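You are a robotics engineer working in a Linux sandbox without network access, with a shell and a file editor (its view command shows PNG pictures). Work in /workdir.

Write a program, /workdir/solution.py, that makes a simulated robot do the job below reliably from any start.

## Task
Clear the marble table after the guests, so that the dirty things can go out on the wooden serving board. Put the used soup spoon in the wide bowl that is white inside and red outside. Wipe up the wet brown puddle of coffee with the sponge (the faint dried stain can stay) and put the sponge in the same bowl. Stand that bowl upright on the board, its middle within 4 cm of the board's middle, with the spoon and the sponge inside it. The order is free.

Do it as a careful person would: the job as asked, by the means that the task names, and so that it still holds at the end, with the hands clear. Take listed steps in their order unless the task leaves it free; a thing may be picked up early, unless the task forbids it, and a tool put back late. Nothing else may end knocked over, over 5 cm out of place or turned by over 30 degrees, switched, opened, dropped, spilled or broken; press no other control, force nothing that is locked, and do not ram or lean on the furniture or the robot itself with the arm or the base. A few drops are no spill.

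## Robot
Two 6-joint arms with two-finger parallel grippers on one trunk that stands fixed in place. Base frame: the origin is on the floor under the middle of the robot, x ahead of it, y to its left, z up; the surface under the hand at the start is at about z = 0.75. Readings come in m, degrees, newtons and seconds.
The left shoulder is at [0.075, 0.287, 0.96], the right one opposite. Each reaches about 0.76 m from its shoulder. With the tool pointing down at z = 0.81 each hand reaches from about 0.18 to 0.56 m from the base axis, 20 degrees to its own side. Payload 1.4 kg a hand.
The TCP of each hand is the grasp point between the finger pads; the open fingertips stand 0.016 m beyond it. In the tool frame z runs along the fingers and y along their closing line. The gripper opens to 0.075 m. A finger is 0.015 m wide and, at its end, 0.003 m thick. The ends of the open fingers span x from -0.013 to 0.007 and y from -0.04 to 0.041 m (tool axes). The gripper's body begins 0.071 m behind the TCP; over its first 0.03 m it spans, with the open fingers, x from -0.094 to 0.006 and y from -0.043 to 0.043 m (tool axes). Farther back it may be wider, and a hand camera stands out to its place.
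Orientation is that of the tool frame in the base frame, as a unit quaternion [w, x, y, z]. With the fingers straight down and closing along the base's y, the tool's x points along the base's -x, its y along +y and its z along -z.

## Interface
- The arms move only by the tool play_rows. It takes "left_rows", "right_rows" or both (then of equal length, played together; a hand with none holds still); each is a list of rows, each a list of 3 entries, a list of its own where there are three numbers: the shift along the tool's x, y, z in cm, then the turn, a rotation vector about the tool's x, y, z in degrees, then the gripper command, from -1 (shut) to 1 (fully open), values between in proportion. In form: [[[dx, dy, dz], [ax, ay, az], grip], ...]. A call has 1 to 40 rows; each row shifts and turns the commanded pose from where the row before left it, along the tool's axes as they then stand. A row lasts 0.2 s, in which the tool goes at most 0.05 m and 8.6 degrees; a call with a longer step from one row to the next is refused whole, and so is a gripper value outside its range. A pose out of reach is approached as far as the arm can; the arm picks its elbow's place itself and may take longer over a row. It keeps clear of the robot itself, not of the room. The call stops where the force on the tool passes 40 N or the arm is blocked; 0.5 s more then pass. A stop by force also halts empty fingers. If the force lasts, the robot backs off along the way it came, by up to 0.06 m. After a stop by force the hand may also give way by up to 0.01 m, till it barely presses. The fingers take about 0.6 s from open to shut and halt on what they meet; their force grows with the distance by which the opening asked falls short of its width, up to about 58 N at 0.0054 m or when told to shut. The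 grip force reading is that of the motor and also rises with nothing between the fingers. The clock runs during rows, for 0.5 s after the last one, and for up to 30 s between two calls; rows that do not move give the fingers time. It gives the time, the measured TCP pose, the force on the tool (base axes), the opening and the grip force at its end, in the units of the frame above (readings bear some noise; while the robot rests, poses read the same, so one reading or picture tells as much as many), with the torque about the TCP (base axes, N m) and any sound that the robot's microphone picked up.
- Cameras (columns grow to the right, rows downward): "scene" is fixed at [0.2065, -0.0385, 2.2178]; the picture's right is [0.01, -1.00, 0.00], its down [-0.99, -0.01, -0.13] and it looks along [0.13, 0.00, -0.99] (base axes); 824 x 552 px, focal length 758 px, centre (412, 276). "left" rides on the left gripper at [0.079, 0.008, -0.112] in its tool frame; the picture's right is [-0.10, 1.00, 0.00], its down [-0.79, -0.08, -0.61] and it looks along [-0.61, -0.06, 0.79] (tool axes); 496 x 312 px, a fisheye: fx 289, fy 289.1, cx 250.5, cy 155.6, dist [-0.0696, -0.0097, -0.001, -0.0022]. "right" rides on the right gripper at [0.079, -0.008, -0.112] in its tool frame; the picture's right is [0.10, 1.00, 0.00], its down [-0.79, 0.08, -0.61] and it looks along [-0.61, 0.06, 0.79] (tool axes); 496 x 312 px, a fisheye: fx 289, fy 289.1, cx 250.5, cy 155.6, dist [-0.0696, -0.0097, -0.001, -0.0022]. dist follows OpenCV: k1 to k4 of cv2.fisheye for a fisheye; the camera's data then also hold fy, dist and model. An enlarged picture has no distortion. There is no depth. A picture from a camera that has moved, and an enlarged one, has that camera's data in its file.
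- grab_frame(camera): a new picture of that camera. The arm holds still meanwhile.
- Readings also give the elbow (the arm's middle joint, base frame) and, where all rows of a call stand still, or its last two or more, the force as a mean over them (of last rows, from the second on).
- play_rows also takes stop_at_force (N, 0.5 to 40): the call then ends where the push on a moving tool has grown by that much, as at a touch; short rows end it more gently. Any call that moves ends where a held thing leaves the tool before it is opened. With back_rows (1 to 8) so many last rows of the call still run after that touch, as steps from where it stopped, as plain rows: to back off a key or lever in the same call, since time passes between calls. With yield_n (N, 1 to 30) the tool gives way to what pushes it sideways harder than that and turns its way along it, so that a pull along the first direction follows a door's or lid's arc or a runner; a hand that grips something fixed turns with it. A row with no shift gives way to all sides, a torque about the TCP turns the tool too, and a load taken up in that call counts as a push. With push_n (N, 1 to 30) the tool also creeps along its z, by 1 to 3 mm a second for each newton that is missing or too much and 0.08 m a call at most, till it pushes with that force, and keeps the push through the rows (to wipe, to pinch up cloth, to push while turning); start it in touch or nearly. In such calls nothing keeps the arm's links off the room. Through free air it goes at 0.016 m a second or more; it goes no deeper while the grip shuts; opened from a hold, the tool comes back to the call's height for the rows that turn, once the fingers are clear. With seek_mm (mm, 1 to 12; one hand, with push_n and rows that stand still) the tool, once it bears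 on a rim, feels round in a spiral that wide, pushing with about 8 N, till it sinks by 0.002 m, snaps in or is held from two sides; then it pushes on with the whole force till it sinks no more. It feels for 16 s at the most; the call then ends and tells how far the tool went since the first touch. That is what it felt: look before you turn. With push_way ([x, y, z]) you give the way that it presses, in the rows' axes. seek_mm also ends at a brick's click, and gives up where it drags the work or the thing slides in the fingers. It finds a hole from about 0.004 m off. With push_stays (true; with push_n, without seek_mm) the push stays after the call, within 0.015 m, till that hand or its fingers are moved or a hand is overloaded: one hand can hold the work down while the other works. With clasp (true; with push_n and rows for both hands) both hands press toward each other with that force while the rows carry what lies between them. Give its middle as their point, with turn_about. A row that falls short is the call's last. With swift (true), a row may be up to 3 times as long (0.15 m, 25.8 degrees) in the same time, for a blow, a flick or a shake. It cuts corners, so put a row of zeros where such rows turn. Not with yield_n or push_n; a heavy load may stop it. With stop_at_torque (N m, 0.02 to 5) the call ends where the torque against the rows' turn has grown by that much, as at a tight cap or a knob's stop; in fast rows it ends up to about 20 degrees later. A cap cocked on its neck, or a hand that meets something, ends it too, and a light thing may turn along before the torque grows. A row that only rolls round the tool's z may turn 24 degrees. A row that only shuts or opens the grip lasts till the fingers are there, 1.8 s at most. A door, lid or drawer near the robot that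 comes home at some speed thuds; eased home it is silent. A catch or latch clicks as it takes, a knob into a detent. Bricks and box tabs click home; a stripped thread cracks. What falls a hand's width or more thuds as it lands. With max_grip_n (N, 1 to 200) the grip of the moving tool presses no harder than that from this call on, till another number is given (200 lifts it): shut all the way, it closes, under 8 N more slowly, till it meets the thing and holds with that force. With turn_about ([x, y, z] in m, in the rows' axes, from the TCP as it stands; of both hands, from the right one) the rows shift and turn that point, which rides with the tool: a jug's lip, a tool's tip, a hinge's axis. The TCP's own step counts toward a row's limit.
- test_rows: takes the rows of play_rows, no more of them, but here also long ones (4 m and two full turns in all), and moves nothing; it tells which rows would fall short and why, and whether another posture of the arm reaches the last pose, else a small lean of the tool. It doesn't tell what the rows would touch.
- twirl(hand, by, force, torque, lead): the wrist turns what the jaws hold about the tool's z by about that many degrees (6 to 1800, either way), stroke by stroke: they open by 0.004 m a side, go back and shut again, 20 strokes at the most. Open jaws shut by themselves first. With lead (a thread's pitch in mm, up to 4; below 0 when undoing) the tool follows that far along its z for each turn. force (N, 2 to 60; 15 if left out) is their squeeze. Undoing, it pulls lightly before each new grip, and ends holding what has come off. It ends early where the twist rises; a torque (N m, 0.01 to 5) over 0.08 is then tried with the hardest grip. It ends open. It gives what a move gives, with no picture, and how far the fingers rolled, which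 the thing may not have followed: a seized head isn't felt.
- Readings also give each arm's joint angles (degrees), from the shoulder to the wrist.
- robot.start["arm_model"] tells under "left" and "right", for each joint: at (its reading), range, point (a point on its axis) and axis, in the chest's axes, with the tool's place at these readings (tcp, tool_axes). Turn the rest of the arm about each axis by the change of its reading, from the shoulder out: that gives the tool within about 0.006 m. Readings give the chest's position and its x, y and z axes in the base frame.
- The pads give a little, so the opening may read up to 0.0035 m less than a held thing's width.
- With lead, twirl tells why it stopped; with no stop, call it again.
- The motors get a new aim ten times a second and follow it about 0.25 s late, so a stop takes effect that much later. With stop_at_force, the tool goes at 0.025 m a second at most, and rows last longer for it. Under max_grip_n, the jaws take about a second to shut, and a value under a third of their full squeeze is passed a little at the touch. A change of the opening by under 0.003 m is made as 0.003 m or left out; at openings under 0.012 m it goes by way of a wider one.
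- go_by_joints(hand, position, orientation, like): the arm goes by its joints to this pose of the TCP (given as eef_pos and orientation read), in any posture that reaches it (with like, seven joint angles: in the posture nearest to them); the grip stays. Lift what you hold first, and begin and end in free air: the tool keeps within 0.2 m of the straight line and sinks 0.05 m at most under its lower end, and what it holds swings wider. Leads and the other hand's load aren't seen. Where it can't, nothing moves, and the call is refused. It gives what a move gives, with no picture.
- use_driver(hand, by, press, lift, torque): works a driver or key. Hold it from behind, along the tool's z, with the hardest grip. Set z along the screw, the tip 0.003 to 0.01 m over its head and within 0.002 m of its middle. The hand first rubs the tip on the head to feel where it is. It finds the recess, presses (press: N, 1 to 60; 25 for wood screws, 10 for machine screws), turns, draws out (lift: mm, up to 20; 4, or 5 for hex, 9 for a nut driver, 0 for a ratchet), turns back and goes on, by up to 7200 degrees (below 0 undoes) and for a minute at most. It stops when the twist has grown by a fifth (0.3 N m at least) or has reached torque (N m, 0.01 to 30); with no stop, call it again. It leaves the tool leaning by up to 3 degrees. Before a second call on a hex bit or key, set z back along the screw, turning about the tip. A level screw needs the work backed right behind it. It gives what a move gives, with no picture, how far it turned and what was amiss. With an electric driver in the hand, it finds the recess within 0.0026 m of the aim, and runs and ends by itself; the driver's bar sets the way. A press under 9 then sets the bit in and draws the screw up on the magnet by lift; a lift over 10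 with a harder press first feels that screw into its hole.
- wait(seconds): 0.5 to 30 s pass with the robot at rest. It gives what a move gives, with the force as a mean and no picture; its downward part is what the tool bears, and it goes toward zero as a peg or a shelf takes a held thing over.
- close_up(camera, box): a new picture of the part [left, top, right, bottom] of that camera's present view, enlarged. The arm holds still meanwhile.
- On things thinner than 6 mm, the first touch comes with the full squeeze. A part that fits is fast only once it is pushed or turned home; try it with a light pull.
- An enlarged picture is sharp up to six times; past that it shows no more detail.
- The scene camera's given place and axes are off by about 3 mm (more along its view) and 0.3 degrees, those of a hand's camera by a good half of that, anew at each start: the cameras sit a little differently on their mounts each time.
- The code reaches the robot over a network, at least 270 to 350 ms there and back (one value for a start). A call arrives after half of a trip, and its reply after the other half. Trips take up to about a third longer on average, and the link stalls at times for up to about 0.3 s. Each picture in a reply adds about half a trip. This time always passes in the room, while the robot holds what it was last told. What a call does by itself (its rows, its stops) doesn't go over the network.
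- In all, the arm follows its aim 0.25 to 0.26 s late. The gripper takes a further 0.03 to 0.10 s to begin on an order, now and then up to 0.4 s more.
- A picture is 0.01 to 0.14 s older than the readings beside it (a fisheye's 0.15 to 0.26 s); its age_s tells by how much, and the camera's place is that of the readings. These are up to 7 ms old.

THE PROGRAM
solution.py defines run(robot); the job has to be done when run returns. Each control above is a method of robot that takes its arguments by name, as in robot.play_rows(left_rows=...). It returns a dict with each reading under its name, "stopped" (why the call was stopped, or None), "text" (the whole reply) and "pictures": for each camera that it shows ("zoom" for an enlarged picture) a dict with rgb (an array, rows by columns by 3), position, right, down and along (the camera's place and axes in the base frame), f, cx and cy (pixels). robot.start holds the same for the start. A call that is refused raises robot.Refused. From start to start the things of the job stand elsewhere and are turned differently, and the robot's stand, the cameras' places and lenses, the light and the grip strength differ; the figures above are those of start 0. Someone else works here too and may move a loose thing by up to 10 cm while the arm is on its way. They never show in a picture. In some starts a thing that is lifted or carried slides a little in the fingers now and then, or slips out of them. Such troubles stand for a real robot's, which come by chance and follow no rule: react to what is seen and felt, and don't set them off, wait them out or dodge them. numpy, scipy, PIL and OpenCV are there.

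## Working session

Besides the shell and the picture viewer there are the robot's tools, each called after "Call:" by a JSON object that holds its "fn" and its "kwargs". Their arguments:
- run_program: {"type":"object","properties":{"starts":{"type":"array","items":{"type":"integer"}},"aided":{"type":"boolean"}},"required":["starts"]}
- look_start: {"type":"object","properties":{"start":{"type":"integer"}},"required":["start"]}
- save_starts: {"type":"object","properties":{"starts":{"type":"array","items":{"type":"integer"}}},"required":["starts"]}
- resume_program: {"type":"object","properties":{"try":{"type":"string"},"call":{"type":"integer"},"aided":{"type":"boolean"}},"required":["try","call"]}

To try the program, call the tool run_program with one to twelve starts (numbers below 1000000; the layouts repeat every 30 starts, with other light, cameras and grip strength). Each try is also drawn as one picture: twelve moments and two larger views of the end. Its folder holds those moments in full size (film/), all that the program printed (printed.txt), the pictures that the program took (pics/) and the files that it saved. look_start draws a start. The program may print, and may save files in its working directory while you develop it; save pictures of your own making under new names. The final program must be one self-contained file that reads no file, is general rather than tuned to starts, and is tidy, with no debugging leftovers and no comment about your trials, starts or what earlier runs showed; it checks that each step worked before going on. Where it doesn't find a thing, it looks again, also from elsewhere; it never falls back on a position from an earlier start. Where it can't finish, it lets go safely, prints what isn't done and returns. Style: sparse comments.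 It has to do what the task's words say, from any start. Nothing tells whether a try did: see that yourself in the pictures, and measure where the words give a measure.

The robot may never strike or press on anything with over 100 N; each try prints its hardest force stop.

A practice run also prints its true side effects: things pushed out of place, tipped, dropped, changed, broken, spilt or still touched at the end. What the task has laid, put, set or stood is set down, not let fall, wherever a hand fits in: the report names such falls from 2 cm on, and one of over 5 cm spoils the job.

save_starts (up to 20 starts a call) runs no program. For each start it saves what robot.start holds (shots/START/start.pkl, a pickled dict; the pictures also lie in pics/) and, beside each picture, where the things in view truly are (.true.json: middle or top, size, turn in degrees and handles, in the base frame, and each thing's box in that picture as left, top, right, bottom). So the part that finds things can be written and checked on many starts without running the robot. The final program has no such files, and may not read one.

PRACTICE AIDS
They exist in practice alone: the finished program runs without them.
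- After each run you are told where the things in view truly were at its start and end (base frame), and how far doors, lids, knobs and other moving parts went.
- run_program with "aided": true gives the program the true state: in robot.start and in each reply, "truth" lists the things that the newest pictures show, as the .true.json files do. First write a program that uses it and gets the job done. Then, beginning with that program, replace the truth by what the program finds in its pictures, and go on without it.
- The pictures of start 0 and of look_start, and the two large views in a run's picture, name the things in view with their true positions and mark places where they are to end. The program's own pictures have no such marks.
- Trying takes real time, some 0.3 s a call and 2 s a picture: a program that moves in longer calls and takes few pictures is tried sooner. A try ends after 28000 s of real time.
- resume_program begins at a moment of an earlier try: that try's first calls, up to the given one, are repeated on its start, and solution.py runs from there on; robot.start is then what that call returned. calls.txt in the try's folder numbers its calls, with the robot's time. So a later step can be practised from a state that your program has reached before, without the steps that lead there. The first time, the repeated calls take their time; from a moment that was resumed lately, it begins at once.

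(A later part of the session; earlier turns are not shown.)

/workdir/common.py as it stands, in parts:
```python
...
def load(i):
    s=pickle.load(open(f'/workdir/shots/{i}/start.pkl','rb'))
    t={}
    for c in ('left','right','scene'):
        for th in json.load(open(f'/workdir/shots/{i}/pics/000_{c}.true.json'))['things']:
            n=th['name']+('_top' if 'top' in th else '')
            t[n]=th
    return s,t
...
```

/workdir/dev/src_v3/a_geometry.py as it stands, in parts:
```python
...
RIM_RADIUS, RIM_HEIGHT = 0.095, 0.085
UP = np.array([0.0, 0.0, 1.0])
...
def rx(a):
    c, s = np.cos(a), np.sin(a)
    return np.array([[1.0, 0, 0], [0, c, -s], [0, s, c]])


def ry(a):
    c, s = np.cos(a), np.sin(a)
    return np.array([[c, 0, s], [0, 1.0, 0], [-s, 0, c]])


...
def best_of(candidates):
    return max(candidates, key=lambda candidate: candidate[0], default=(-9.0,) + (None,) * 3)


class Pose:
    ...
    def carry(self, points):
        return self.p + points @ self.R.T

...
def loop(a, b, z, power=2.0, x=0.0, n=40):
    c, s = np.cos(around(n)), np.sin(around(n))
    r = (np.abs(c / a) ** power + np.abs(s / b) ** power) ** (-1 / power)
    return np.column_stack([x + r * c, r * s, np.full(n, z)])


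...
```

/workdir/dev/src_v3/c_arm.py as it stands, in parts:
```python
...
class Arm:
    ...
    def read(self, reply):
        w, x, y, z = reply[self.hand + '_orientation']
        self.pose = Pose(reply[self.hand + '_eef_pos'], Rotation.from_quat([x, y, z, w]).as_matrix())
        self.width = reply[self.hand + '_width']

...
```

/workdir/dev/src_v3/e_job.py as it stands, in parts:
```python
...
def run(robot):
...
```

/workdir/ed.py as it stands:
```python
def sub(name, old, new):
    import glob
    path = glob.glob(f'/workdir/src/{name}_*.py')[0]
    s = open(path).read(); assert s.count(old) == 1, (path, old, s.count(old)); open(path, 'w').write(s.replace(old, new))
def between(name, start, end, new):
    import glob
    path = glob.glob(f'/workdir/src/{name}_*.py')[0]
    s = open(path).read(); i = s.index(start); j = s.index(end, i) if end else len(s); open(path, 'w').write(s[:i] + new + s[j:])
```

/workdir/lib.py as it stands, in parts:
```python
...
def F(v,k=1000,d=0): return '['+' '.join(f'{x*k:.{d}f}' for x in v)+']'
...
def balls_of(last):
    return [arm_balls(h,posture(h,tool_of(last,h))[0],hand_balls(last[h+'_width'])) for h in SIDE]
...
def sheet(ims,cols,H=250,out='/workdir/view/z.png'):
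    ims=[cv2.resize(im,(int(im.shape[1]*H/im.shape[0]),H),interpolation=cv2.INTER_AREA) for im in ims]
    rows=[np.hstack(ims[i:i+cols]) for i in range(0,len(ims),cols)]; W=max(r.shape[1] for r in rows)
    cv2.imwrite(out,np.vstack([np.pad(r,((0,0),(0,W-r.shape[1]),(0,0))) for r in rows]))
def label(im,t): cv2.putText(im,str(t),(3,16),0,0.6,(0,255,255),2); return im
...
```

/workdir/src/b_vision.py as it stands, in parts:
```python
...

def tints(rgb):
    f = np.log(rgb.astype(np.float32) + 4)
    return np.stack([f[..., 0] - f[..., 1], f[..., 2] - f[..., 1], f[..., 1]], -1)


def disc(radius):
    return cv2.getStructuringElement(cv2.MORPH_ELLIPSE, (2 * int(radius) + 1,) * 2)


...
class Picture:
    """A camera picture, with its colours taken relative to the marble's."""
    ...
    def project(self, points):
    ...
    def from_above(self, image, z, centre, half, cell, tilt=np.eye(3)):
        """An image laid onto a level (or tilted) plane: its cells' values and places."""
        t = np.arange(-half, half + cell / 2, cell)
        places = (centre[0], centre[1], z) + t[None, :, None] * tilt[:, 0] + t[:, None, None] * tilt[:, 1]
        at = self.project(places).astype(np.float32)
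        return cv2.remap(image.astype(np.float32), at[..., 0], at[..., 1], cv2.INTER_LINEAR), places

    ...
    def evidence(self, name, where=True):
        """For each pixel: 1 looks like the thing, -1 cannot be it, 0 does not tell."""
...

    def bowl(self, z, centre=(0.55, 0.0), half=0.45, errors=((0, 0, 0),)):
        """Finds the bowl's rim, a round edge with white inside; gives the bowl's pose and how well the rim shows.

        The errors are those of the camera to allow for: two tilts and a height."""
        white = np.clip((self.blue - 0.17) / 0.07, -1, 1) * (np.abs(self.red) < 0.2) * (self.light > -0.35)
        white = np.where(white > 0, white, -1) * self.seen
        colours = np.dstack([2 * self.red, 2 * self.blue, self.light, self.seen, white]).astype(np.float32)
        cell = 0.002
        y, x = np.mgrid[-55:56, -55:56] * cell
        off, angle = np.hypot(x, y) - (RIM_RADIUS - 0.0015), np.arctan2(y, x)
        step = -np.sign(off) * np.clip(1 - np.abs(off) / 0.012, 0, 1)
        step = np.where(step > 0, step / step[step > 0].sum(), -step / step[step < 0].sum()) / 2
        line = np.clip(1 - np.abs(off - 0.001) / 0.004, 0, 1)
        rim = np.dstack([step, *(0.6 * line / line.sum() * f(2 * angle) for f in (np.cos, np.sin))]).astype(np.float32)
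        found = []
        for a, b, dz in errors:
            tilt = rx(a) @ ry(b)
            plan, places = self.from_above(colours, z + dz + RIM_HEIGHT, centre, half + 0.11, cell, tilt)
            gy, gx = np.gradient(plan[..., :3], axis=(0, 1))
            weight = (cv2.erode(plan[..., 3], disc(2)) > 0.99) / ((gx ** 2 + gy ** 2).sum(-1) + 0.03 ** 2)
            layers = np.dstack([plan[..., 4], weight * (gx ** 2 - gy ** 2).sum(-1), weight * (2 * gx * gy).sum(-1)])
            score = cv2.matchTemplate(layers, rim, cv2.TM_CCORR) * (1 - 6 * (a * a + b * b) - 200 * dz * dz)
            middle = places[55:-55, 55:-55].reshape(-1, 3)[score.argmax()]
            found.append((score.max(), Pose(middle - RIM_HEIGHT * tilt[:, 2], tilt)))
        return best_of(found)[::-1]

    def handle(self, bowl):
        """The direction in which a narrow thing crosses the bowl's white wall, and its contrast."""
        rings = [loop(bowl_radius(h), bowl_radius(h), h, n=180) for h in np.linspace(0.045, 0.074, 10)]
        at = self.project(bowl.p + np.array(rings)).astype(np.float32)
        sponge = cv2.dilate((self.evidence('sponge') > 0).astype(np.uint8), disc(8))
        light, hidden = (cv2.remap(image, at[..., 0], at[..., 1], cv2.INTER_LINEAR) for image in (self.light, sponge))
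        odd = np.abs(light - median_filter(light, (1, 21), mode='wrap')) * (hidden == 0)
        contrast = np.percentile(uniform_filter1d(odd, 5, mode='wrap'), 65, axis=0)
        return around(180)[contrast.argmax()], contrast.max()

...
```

```bash
cd /workdir && cat > t21.py <<'E'
from lib import *
views=pickle.load(open('dev/bowl_views.pkl','rb'))
def bowl2(self, z, centre, half, errors, wide=0.012, near=0.0, sponge=True, edge=0.6):
    white = np.clip((self.blue - 0.17) / 0.07, -1, 1) * (np.abs(self.red) < 0.2) * (self.light > -0.35)
    white = np.where(white > 0, white, -1)
    if sponge: white=np.where(self.evidence('sponge')>0,1,white)
    white=white*self.seen
    colours = np.dstack([2 * self.red, 2 * self.blue, self.light, self.seen, white]).astype(np.float32)
    cell = 0.002; n=int((RIM_RADIUS+wide)/cell)+2
    y, x = np.mgrid[-n:n+1, -n:n+1] * cell
    off, angle = np.hypot(x, y) - (RIM_RADIUS - 0.0015), np.arctan2(y, x)
    step = -np.sign(off) * np.clip(1 - np.abs(off) / wide, 0, 1)
    step = np.where(step > 0, step / step[step > 0].sum(), -step / step[step < 0].sum()) / 2
    line = np.clip(1 - np.abs(off - 0.001) / 0.004, 0, 1)
    rim = np.dstack([step, *(edge * line / line.sum() * f(2 * angle) for f in (np.cos, np.sin))]).astype(np.float32)
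    found = []
    for a, b, dz in errors:
        tilt = rx(a) @ ry(b)
        plan, places = self.from_above(colours, z + dz + RIM_HEIGHT, centre, half + n*cell, cell, tilt)
        gy, gx = np.gradient(plan[..., :3], axis=(0, 1))
        weight = (cv2.erode(plan[..., 3], disc(2)) > 0.99) / ((gx ** 2 + gy ** 2).sum(-1) + 0.03 ** 2)
        layers = np.dstack([plan[..., 4], weight * (gx ** 2 - gy ** 2).sum(-1), weight * (2 * gx * gy).sum(-1)])
        score = cv2.matchTemplate(layers, rim, cv2.TM_CCORR) * (1 - 6 * (a * a + b * b) - 200 * dz * dz)
        middle = places[n:-n, n:-n].reshape(-1, 3)[score.argmax()]
        found.append((score.max(), Pose(middle - RIM_HEIGHT * tilt[:, 2], tilt)))
    return best_of(found)[::-1]
ERR=list(product((-.1,-.05,0,.05,.1),(-.1,-.05,0,.05,.1),(-.016,-.008,0,.008,.016)))
if __name__=='__main__':
  ims=[]
  for fr in views:
    if not (fr['id'].split(':')[0] in('020/42','018/12','015/12') and fr['who'][1]=='approach' and fr['n']>100): continue
    P=Picture(fr['cam'],balls_of(fr['last'])); b=Pose(*fr['things']['bowl'])
    out=[bowl2(P,b.p[2],b.p,.055,ERR,**k) for k in (dict(sponge=False),dict(),dict(wide=.024))]
    print(fr['id'],*[f'{F(p.carry(.085*UP)-b.carry(.085*UP))}{F(p.R[:2,2],57)} {s:.2f} |' for p,s in out])
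    im=P.cam['rgb'][...,::-1].copy()
    for (p,s),col in zip(out,((0,0,255),(0,255,255),(255,255,0))):
        cv2.polylines(im,[P.project(p.carry(loop(.095,.095,.085,n=90))).round().astype(np.int32)],True,col,1)
    ims.append(label(im,fr['id']))
  sheet(ims[:20],5,230)
E
python3 t21.py
```

```text
015/12:119 [9 23 10][-3 -3] 0.39 | [9 23 10][-3 -3] 0.39 | [-1 21 16][-3 0] 0.42 |
015/12:121 [3 27 9][-3 -3] 0.34 | [3 27 9][-3 -3] 0.34 | [5 25 9][-3 -3] 0.36 |
018/12:176 [31 49 8][0 0] 0.33 | [49 55 0][3 -3] 0.39 | [49 55 0][3 -3] 0.44 |
018/12:185 [29 49 8][0 0] 0.33 | [39 53 6][3 0] 0.38 | [29 49 8][0 0] 0.44 |
018/12:187 [1 29 10][-6 -3] 0.40 | [1 29 10][-6 -3] 0.40 | [1 29 10][-6 -3] 0.44 |
018/12:189 [1 33 10][-6 -3] 0.40 | [1 33 10][-6 -3] 0.40 | [1 33 10][-6 -3] 0.42 |
018/12:191 [5 33 10][-6 -3] 0.32 | [39 43 8][3 -3] 0.35 | [31 55 8][0 0] 0.40 |
018/12:193 [7 31 10][-6 -3] 0.44 | [7 31 10][-6 -3] 0.44 | [7 31 10][-6 -3] 0.44 |
020/42:168 [33 27 7][0 3] 0.46 | [33 27 7][0 3] 0.50 | [33 27 7][0 3] 0.58 |
020/42:177 [33 27 7][0 3] 0.46 | [33 27 7][0 3] 0.50 | [33 27 7][0 3] 0.58 |
020/42:179 [7 9 9][-3 -3] 0.53 | [7 9 9][-3 -3] 0.55 | [7 9 9][-3 -3] 0.61 |
020/42:181 [13 5 9][-3 -3] 0.49 | [13 5 9][-3 -3] 0.52 | [13 5 9][-3 -3] 0.59 |
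020/42:183 [9 13 9][-3 -3] 0.51 | [9 13 9][-3 -3] 0.53 | [11 11 9][-3 -3] 0.61 |
020/42:205 [53 -1 5][3 0] 0.66 | [51 1 5][3 0] 0.57 | [55 -1 0][0 0] 0.61 |
020/42:207 [3 -1 8][-6 -3] 0.59 | [3 1 8][-6 -3] 0.49 | [3 1 8][-6 -3] 0.52 |
020/42:209 [-1 11 16][-3 0] 0.59 | [5 -1 8][-6 -3] 0.50 | [5 -1 8][-6 -3] 0.53 |
020/42:211 [-5 11 16][-3 0] 0.59 | [1 -1 8][-6 -3] 0.49 | [1 -1 8][-6 -3] 0.51 |
020/42:213 [55 -5 14][-6 3] 0.51 | [55 -5 14][-6 3] 0.41 | [55 -3 14][-6 3] 0.41 |
020/42:223 [49 1 6][3 0] 0.65 | [49 1 6][3 0] 0.55 | [49 1 6][3 0] 0.59 |
020/42:225 [17 3 10][-6 -3] 0.61 | [21 7 9][-3 0] 0.54 | [21 7 9][-3 0] 0.59 |
```

View /workdir/view/z.png

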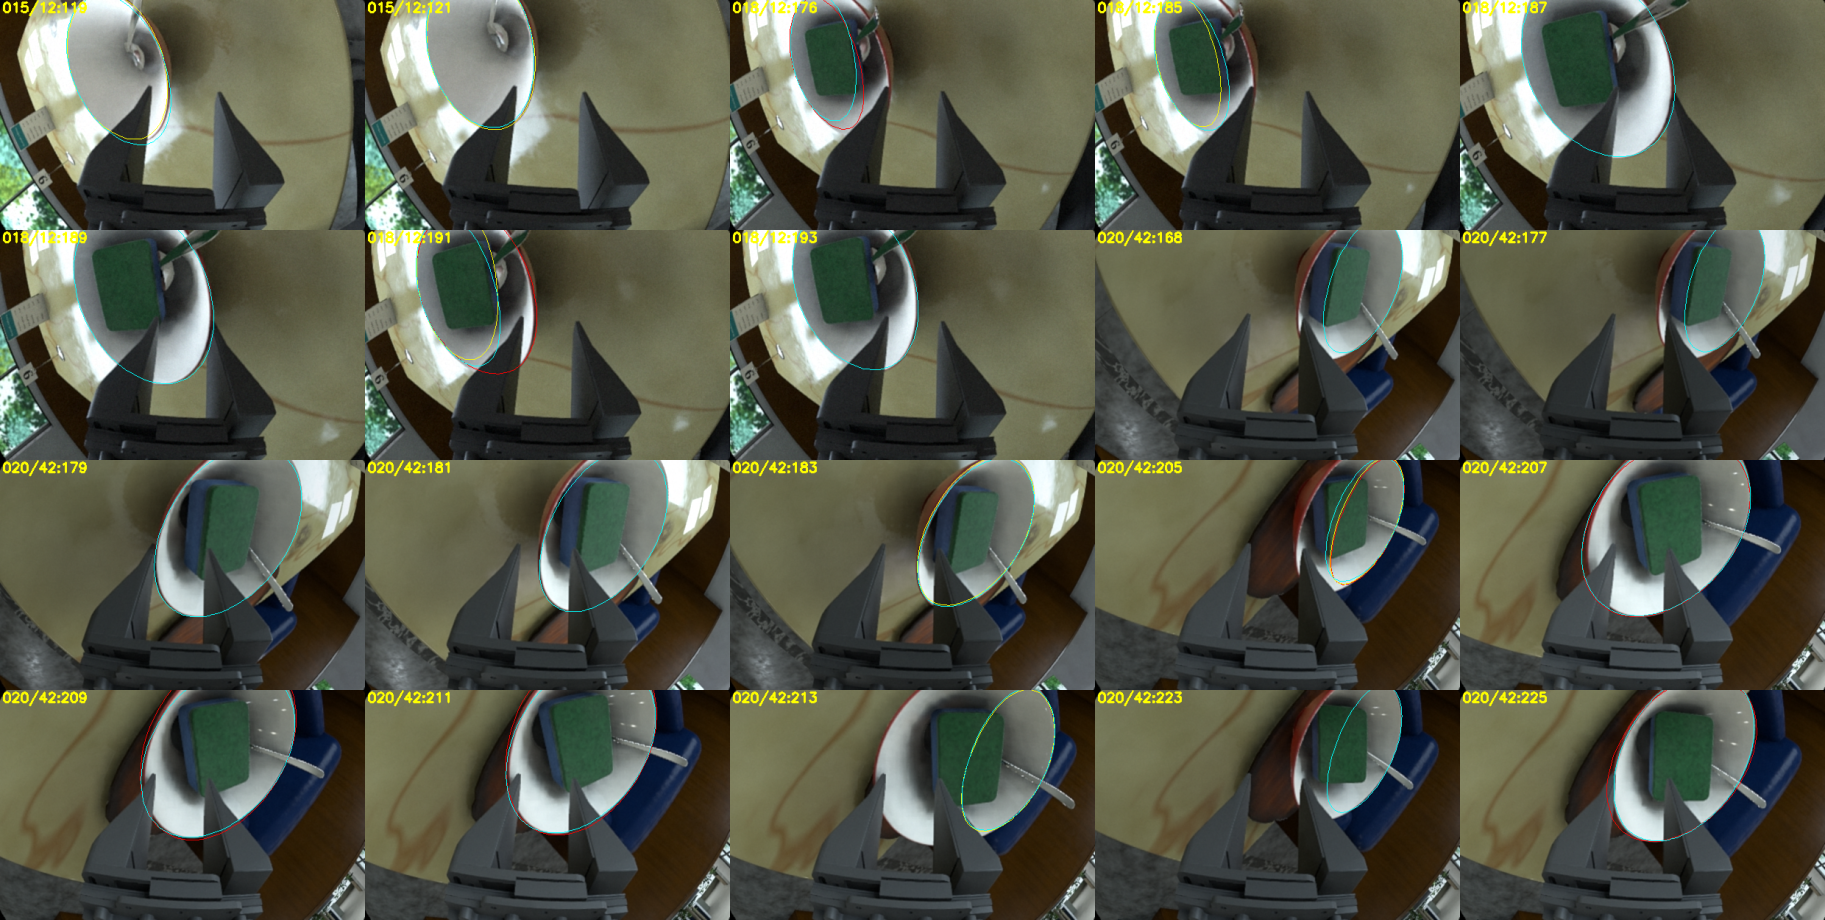

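```bash
cd /workdir && python3 - <<'E'
s=open('t21.py').read()
s=s.replace("        score = cv2.matchTemplate(layers, rim","""        if near:
            d=np.linalg.norm(places-self.cam['position'],axis=-1); layers=layers*((d[len(d)//2,len(d)//2]/d)**near).astype(np.float32)[...,None]
        score = cv2.matchTemplate(layers, rim""")
s=s.replace("(dict(sponge=False),dict(),dict(wide=.024))","(dict(sponge=False,near=2),dict(near=2),dict(near=3))")
open('t21.py','w').write(s)
E
python3 t21.py
```

```text
015/12:119 [-21 11 17][6 6] 0.50 | [-21 11 17][6 6] 0.50 | [-21 11 17][6 6] 0.71 |
015/12:121 [-31 29 18][6 3] 0.42 | [-31 29 18][6 3] 0.42 | [-31 29 18][6 3] 0.60 |
018/12:176 [-3 23 16][-6 0] 0.27 | [-15 21 8][6 3] 0.31 | [-19 9 17][6 6] 0.39 |
018/12:185 [-5 23 16][-6 0] 0.27 | [-15 19 9][6 3] 0.30 | [-19 9 17][6 6] 0.38 |
018/12:187 [3 19 17][0 -3] 0.39 | [3 19 17][0 -3] 0.39 | [3 13 15][3 3] 0.47 |
018/12:189 [3 21 17][0 -3] 0.39 | [1 27 -1][6 3] 0.40 | [3 13 15][3 3] 0.49 |
018/12:191 [3 23 17][-3 -3] 0.31 | [3 23 17][-3 -3] 0.31 | [-1 5 16][6 6] 0.41 |
018/12:193 [5 21 17][-3 -3] 0.46 | [5 25 -2][6 3] 0.48 | [5 7 15][3 6] 0.60 |
020/42:168 [-5 15 16][-3 0] 0.40 | [9 11 9][-3 -3] 0.41 | [-9 3 16][3 3] 0.48 |
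020/42:177 [9 11 9][-3 -3] 0.42 | [11 9 9][-3 -3] 0.44 | [-3 9 16][0 0] 0.52 |
020/42:179 [5 11 9][-3 -3] 0.56 | [5 11 9][-3 -3] 0.58 | [-13 21 18][6 -3] 0.69 |
020/42:181 [9 9 9][-3 -3] 0.54 | [9 9 9][-3 -3] 0.57 | [-15 19 18][6 -3] 0.80 |
020/42:183 [9 11 9][-3 -3] 0.59 | [9 11 9][-3 -3] 0.63 | [1 11 16][-3 0] 0.78 |
020/42:205 [-1 3 16][-3 -3] 0.55 | [-1 5 16][-3 -3] 0.53 | [-1 5 16][-3 -3] 0.61 |
020/42:207 [5 1 9][-6 -3] 0.58 | [1 13 16][0 0] 0.55 | [-5 19 18][6 -6] 0.75 |
020/42:209 [1 9 16][-3 0] 0.58 | [-1 7 16][-3 -3] 0.54 | [-51 -27 18][6 -6] 0.75 |
020/42:211 [-5 7 16][-3 -3] 0.60 | [-5 7 16][-3 -3] 0.56 | [-7 11 17][0 -3] 0.73 |
020/42:213 [-27 5 -1][-3 -3] 0.50 | [-55 -31 1][3 -3] 0.52 | [-55 7 22][6 -3] 1.23 |
020/42:223 [-3 5 16][-3 -3] 0.55 | [-3 5 16][-3 -3] 0.53 | [-3 5 16][-3 -3] 0.60 |
020/42:225 [15 13 16][0 0] 0.57 | [15 13 16][0 0] 0.55 | [-47 -25 18][6 -6] 0.65 |
```

View /workdir/view/z.png

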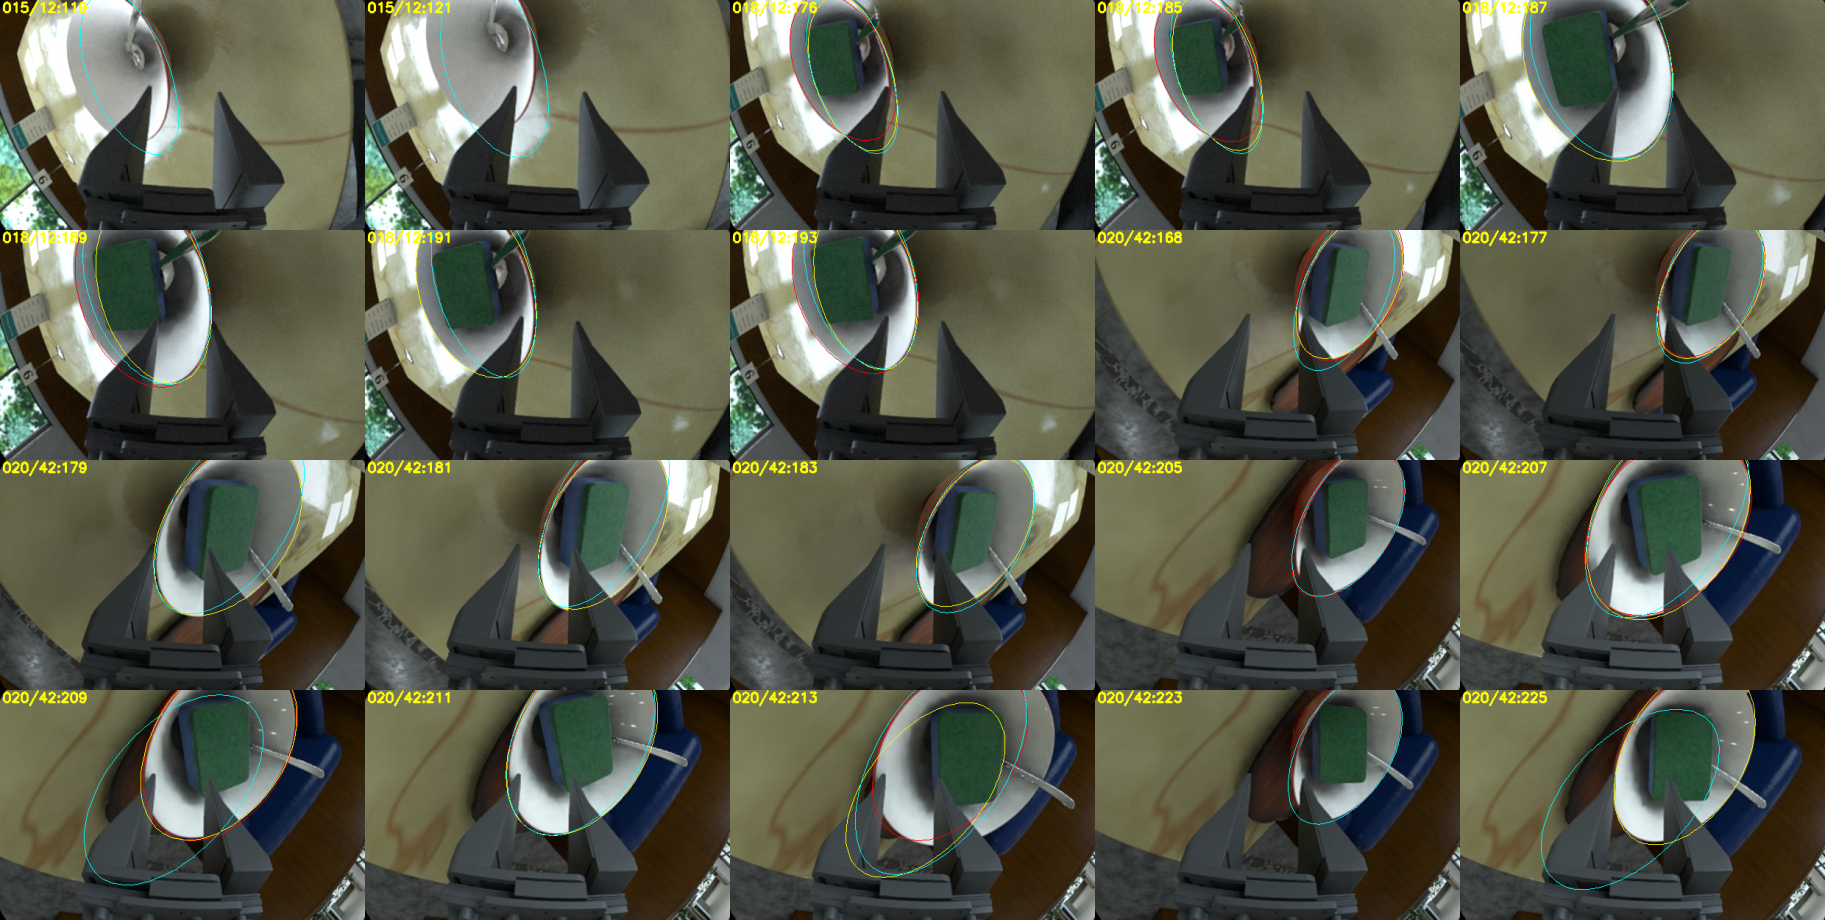

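```bash
cd /workdir && cat > t22.py <<'E'
from lib import *
views={v['id']:v for v in pickle.load(open('dev/bowl_views.pkl','rb'))}
ims=[]
for k in sys.argv[1:]:
    fr=views[k]; P=Picture(fr['cam'],balls_of(fr['last']))
    white = np.clip((P.blue - 0.17) / 0.07, -1, 1) * (np.abs(P.red) < 0.2) * (P.light > -0.35)
    white = np.where(white > 0, white, -1)*P.seen
    g=lambda v:cv2.cvtColor(np.clip(v,0,255).astype(np.uint8),cv2.COLOR_GRAY2BGR)
    ims+= [label(P.cam['rgb'][...,::-1].copy(),k),g((white+1)*127),g(128+P.blue*300),g(128+P.red*300)]
sheet(ims,4,270)
E
python3 t22.py 020/42:177 020/42:205 018/12:176 015/12:121
```

```text
(no output)
```

View /workdir/view/z.png

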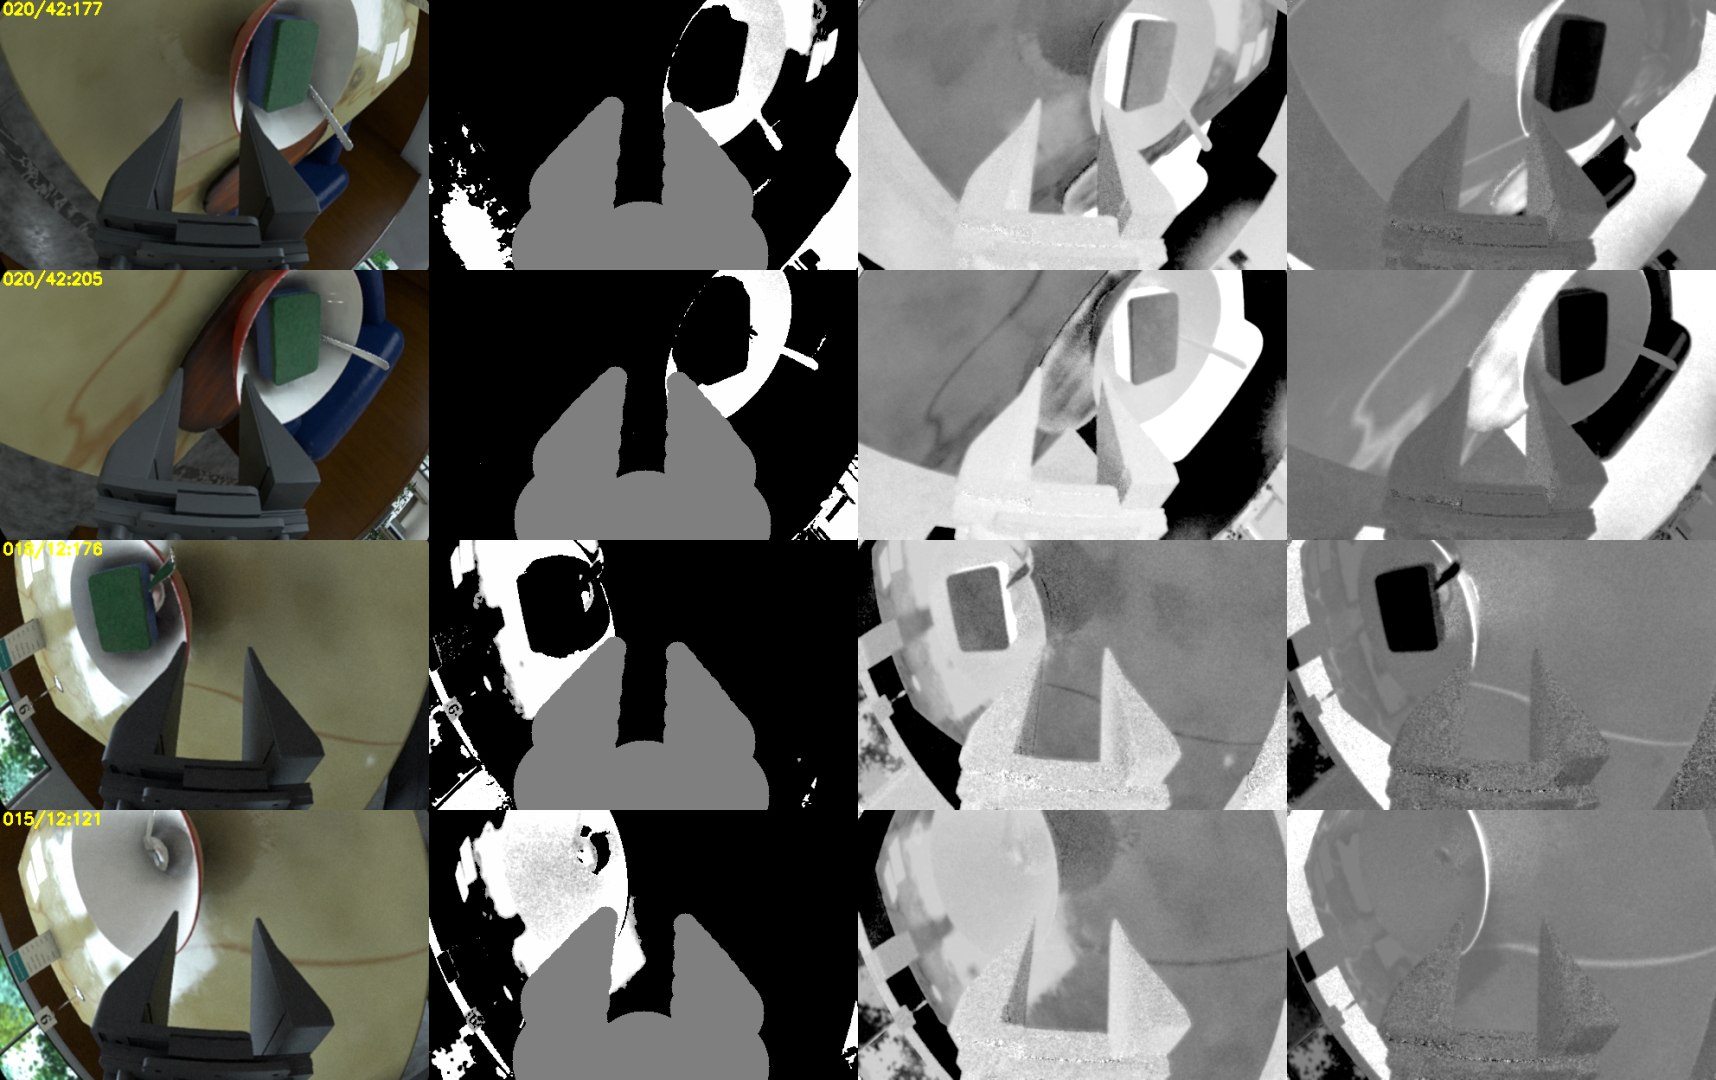

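```bash
cd /workdir && cat > t21.py <<'E'
from lib import *
views=pickle.load(open('dev/bowl_views.pkl','rb'))
def bowl2(self, z, centre, half, errors, wide=0.012, near=0.0, dark=1.0, edge=0.6, norm=0.0, prior=0):
    pale = np.clip((self.blue - 0.17) / 0.07, -1, 1) * (self.red < 0.2)
    inner = np.where(pale > 0, pale * np.where(self.light > -0.35, 1, dark), -1)
    inner = np.where(self.evidence('sponge') > 0, dark, inner) * self.seen
    colours = np.dstack([2 * self.red, 2 * self.blue, self.light, self.seen, inner]).astype(np.float32)
    cell = 0.002; n=int((RIM_RADIUS+wide)/cell)+2
    y, x = np.mgrid[-n:n+1, -n:n+1] * cell
    off, angle = np.hypot(x, y) - (RIM_RADIUS - 0.0015), np.arctan2(y, x)
    step = -np.sign(off) * np.clip(1 - np.abs(off) / wide, 0, 1)
    step = np.where(step > 0, step / step[step > 0].sum(), -step / step[step < 0].sum()) / 2
    line = np.clip(1 - np.abs(off - 0.001) / 0.004, 0, 1)
    rim = np.dstack([step, *(edge * line / line.sum() * f(2 * angle) for f in (np.cos, np.sin))]).astype(np.float32)
    found = []
    for a, b, dz in errors:
        tilt = rx(a) @ ry(b)
        plan, places = self.from_above(colours, z + dz + RIM_HEIGHT, centre, half + n*cell, cell, tilt)
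        gy, gx = np.gradient(plan[..., :3], axis=(0, 1))
        weight = (cv2.erode(plan[..., 3], disc(2)) > 0.99) / ((gx ** 2 + gy ** 2).sum(-1) + 0.03 ** 2)
        layers = np.dstack([plan[..., 4], weight * (gx ** 2 - gy ** 2).sum(-1), weight * (2 * gx * gy).sum(-1)])
        w=np.ones(plan.shape[:2],np.float32)
        if near:
            d=np.linalg.norm(places-self.cam['position'],axis=-1); w=((d[len(d)//2,len(d)//2]/d)**near).astype(np.float32)
        score = cv2.matchTemplate(layers*w[...,None], rim, cv2.TM_CCORR) * (1 - 6 * (a * a + b * b) - 200 * dz * dz)
        L=(line/line.sum()).astype(np.float32)
        score/=cv2.matchTemplate(w*(1-norm+norm*plan[...,3]),L,cv2.TM_CCORR)
        P=places[n:-n,n:-n]
        score*=1-prior*((P[...,:2]-centre[:2])**2).sum(-1)
        middle = P.reshape(-1, 3)[score.argmax()]
        found.append((score.max(), Pose(middle - RIM_HEIGHT * tilt[:, 2], tilt)))
    return best_of(found)[::-1]
ERR=list(product((-.1,-.05,0,.05,.1),(-.1,-.05,0,.05,.1),(-.016,-.008,0,.008,.016)))
if __name__=='__main__':
  ims=[]
  for fr in views:
    if not (fr['id'].split(':')[0] in('020/42','018/12','015/12') and fr['who'][1]=='approach' and fr['n']>100): continue
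    P=Picture(fr['cam'],balls_of(fr['last'])); b=Pose(*fr['things']['bowl'])
    out=[bowl2(P,b.p[2],b.p,.055,ERR,**k) for k in eval(sys.argv[1])]
    print(fr['id'],*[f'{F(p.carry(.085*UP)-b.carry(.085*UP))}{F(p.R[:2,2],57)} {s:.2f} |' for p,s in out])
    im=P.cam['rgb'][...,::-1].copy()
    for (p,s),col in zip(out,((0,0,255),(0,255,255),(255,255,0))):
        cv2.polylines(im,[P.project(p.carry(loop(.095,.095,.085,n=90))).round().astype(np.int32)],True,col,1)
    ims.append(label(im,fr['id']))
  sheet(ims[:20],5,230)
E
python3 t21.py "dict(),dict(norm=.7),dict(norm=.7,near=1.5)"
```

```text
015/12:119 [9 23 10][-3 -3] 0.40 | [9 23 10][-3 -3] 0.52 | [9 23 10][-3 -3] 0.61 |
015/12:121 [3 27 9][-3 -3] 0.34 | [5 25 9][-3 -3] 0.50 | [3 27 9][-3 -3] 0.58 |
018/12:176 [5 31 10][-6 -3] 0.37 | [5 31 10][-6 -3] 0.50 | [7 29 10][-6 -3] 0.54 |
018/12:185 [3 31 10][-6 -3] 0.37 | [-3 25 16][-6 0] 0.50 | [7 29 10][-6 -3] 0.55 |
018/12:187 [1 29 10][-6 -3] 0.40 | [1 29 10][-6 -3] 0.58 | [3 19 17][0 -3] 0.64 |
018/12:189 [1 33 10][-6 -3] 0.41 | [1 33 10][-6 -3] 0.59 | [1 33 10][-6 -3] 0.64 |
018/12:191 [5 35 10][-6 -3] 0.36 | [5 35 10][-6 -3] 0.51 | [5 35 10][-6 -3] 0.56 |
018/12:193 [7 31 10][-6 -3] 0.45 | [7 31 10][-6 -3] 0.62 | [5 35 -8][6 0] 0.71 |
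020/42:168 [11 9 9][-3 -3] 0.54 | [11 9 9][-3 -3] 0.73 | [11 9 9][-3 -3] 0.78 |
020/42:177 [11 9 9][-3 -3] 0.56 | [11 9 9][-3 -3] 0.75 | [11 9 9][-3 -3] 0.81 |
020/42:179 [7 9 9][-3 -3] 0.56 | [7 9 9][-3 -3] 0.77 | [5 11 9][-3 -3] 0.82 |
020/42:181 [13 5 9][-3 -3] 0.56 | [11 7 9][-3 -3] 0.72 | [9 9 9][-3 -3] 0.82 |
020/42:183 [9 13 9][-3 -3] 0.61 | [9 13 9][-3 -3] 0.74 | [9 13 9][-3 -3] 0.86 |
020/42:205 [11 1 9][-6 -3] 0.45 | [11 1 9][-6 -3] 0.58 | [1 9 16][-3 -3] 0.70 |
020/42:207 [5 -1 8][-6 -3] 0.36 | [5 1 9][-6 -3] 0.52 | [7 3 9][-6 0] 0.64 |
020/42:209 [5 -1 8][-6 -3] 0.37 | [7 3 9][-6 0] 0.53 | [7 3 9][-6 0] 0.64 |
020/42:211 [1 -1 8][-6 -3] 0.37 | [1 1 8][-6 0] 0.55 | [-3 9 16][-3 0] 0.65 |
020/42:213 [-35 -21 -12][3 6] 0.28 | [-49 -19 -6][3 0] 0.41 | [-45 -15 -3][6 3] 0.54 |
020/42:223 [9 1 9][-6 -3] 0.43 | [-1 7 16][-3 -3] 0.56 | [-1 7 16][-3 -3] 0.67 |
020/42:225 [21 7 9][-3 0] 0.42 | [21 7 9][-3 0] 0.59 | [21 7 9][-3 0] 0.70 |
```

View /workdir/view/z.png

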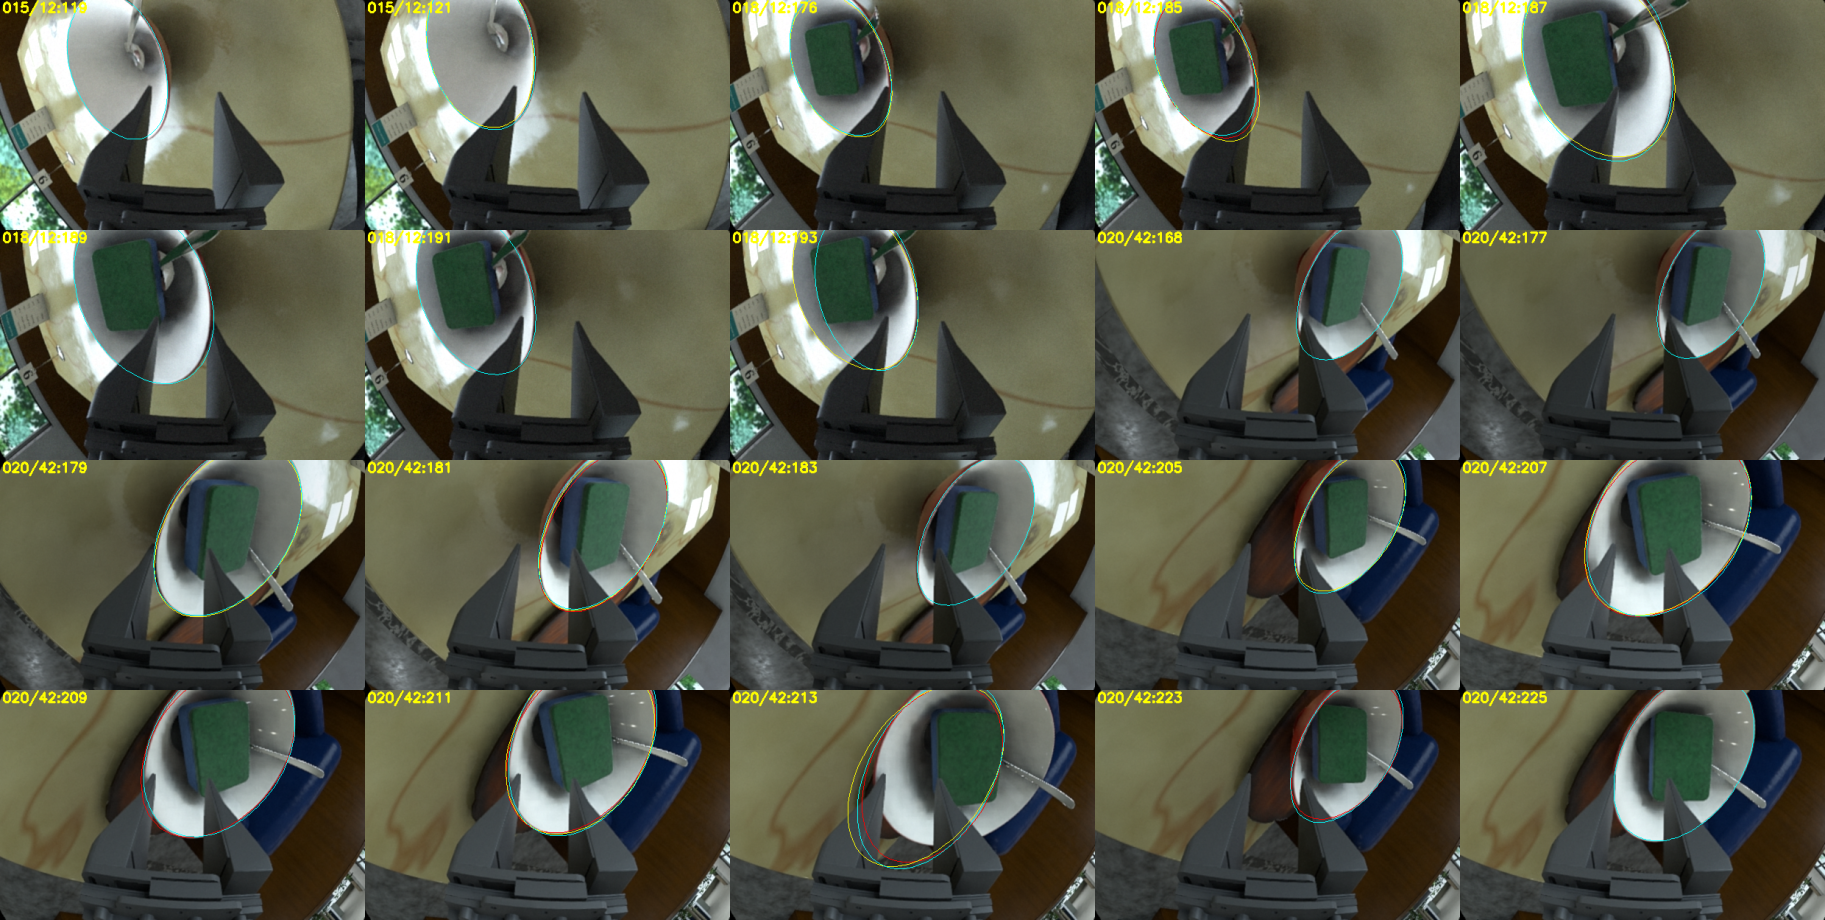

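```bash
cd /workdir && python3 - <<'E'
from ed import *
between('b',"    def bowl(self, z,","    def handle(self","""    def bowl(self, z, centre=(0.55, 0.0), half=0.45, loose=False):
        \"\"\"Finds the bowl's rim, a round edge with white or sponge inside; gives the bowl's pose and how well it shows.

        For a loose camera it also tries errors of tilt and height.\"\"\"
        pale = np.clip((self.blue - 0.17) / 0.07, 0, 1) * (self.red < 0.2) * (self.blue < 0.85)
        inner = np.where(self.evidence('sponge') > 0, 1, pale) * np.where(self.light > -0.35, 1, DARK)
        colours = np.dstack([2 * self.red, 2 * self.blue, self.light, self.seen,
                             np.where(inner > 0, inner, -1) * self.seen]).astype(np.float32)
        cell = 0.002
        y, x = np.mgrid[-55:56, -55:56] * cell
        off, angle = np.hypot(x, y) - (RIM_RADIUS - 0.0015), np.arctan2(y, x)
        step = -np.sign(off) * np.clip(1 - np.abs(off) / 0.012, 0, 1)
        step = np.where(step > 0, step / step[step > 0].sum(), -step / step[step < 0].sum()) / 2
        line = np.clip(1 - np.abs(off - 0.001) / 0.004, 0, 1)
        rim = np.dstack([step, *(0.6 * line / line.sum() * f(2 * angle) for f in (np.cos, np.sin))]).astype(np.float32)

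        def match(error):
            tilt = rx(0.1 * error[0]) @ ry(0.1 * error[1])
            plan, places = self.from_above(colours, z + 0.018 * error[2] + RIM_HEIGHT, centre, half + 0.11, cell, tilt)
            gy, gx = np.gradient(plan[..., :3], axis=(0, 1))
            weight = (cv2.erode(plan[..., 3], disc(2)) > 0.99) / ((gx ** 2 + gy ** 2).sum(-1) + 0.03 ** 2)
            layers = np.dstack([plan[..., 4], weight * (gx ** 2 - gy ** 2).sum(-1), weight * (2 * gx * gy).sum(-1)])
            score = cv2.matchTemplate(layers, rim, cv2.TM_CCORR) * (1 - 0.05 * error @ error)
            middle = places[55:-55, 55:-55].reshape(-1, 3)[score.argmax()]
            return score.max(), Pose(middle - RIM_HEIGHT * tilt[:, 2], tilt), error

        sure, pose, error = match(np.zeros(3))
        for span, count in PASSES if loose else ():
            steps = product(np.linspace(-span, span, count), repeat=3)
            sure, pose, error = best_of(match(error + step) for step in steps)
        return pose, sure

""")
sub('b',"def tints(rgb):","DARK, PASSES = 0.6, ((1, 5), (0.3, 3), (0.15, 3))\n\n\ndef tints(rgb):")
E
cat > t23.py <<'E'
import lib; from lib import *
from multiprocessing import Pool
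cv2.setNumThreads(1)
views=pickle.load(open('dev/bowl_views.pkl','rb'))
VAR=[(1.0,((1,5),)),(0.5,((1,5),)),(1.0,((1,5),(.3,3),(.15,3))),(0.5,((1,5),(.3,3),(.15,3))),(0.5,((1,5),(.5,5),(.15,3)))]
def job(fr):
    P=Picture(fr['cam'],balls_of(fr['last'])); b=Pose(*fr['things']['bowl']); out=[]
    for lib.DARK,lib.PASSES in VAR:
        t=time.process_time(); p,s=P.bowl(b.p[2],b.p,.05,True); out.append((p.p,p.R,s,time.process_time()-t))
    return fr['id'],out
if __name__=='__main__':
    pickle.dump(dict(Pool(2).map(job,views[::1])),open('dev/bowl_fits.pkl','wb'))
E
time timeout 570 python3 t23.py
```

```text
real	9m30.019s
user	0m0.555s
sys	0m0.189s
```

```bash
cd /workdir && pkill -f t23.py; cat > /tmp/tt.py <<'E'
import sys; sys.path.insert(0,'/workdir')
import t23; from lib import *
t=time.time(); r=t23.job(t23.views[100]); print([o[3] for o in r[1]],time.time()-t)
import cProfile
fr=t23.views[100]; P=Picture(fr['cam'],balls_of(fr['last'])); b=Pose(*fr['things']['bowl'])
cProfile.run('P.bowl(b.p[2],b.p,.05,True)',sort='tottime')
E
timeout 200 python3 /tmp/tt.py | head -24
```

```text
[0.809724629, 0.80718234, 1.12448593, 1.1374345400000005, 1.7750421789999997] 5.664959669113159
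         27666 function calls in 1.798 seconds

   Ordered by: internal time

   ncalls  tottime  percall  cumtime  percall filename:lineno(function)
      278    0.773    0.003    0.773    0.003 {matchTemplate}
     1116    0.311    0.000    0.311    0.000 {method 'reduce' of 'numpy.ufunc' objects}
      278    0.167    0.001    0.176    0.001 _function_base_impl.py:994(gradient)
      278    0.161    0.001    0.199    0.001 <string>:214(project)
      278    0.090    0.000    0.090    0.000 {remap}
      278    0.074    0.000    0.428    0.002 <string>:225(from_above)
      562    0.064    0.000    0.064    0.000 {method 'astype' of 'numpy.ndarray' objects}
      278    0.054    0.000    1.788    0.006 <string>:309(match)
      278    0.019    0.000    0.024    0.000 _polynomial_impl.py:711(polyval)
      278    0.017    0.000    0.017    0.000 {erode}
      280    0.013    0.000    0.015    0.000 _shape_base_impl.py:676(dstack)
      278    0.012    0.000    0.013    0.000 shape_base.py:380(stack)
      278    0.004    0.000    0.005    0.000 numeric.py:98(zeros_like)
      283    0.003    0.000    0.003    0.000 {method 'reshape' of 'numpy.ndarray' objects}
      278    0.002    0.000    0.003    0.000 <string>:30(rx)
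      278    0.002    0.000    0.002    0.000 {getStructuringElement}
      278    0.002    0.000    0.003    0.000 numeric.py:1420(normalize_axis_tuple)
      280    0.002    0.000    1.784    0.006 <string>:322(<genexpr>)
```

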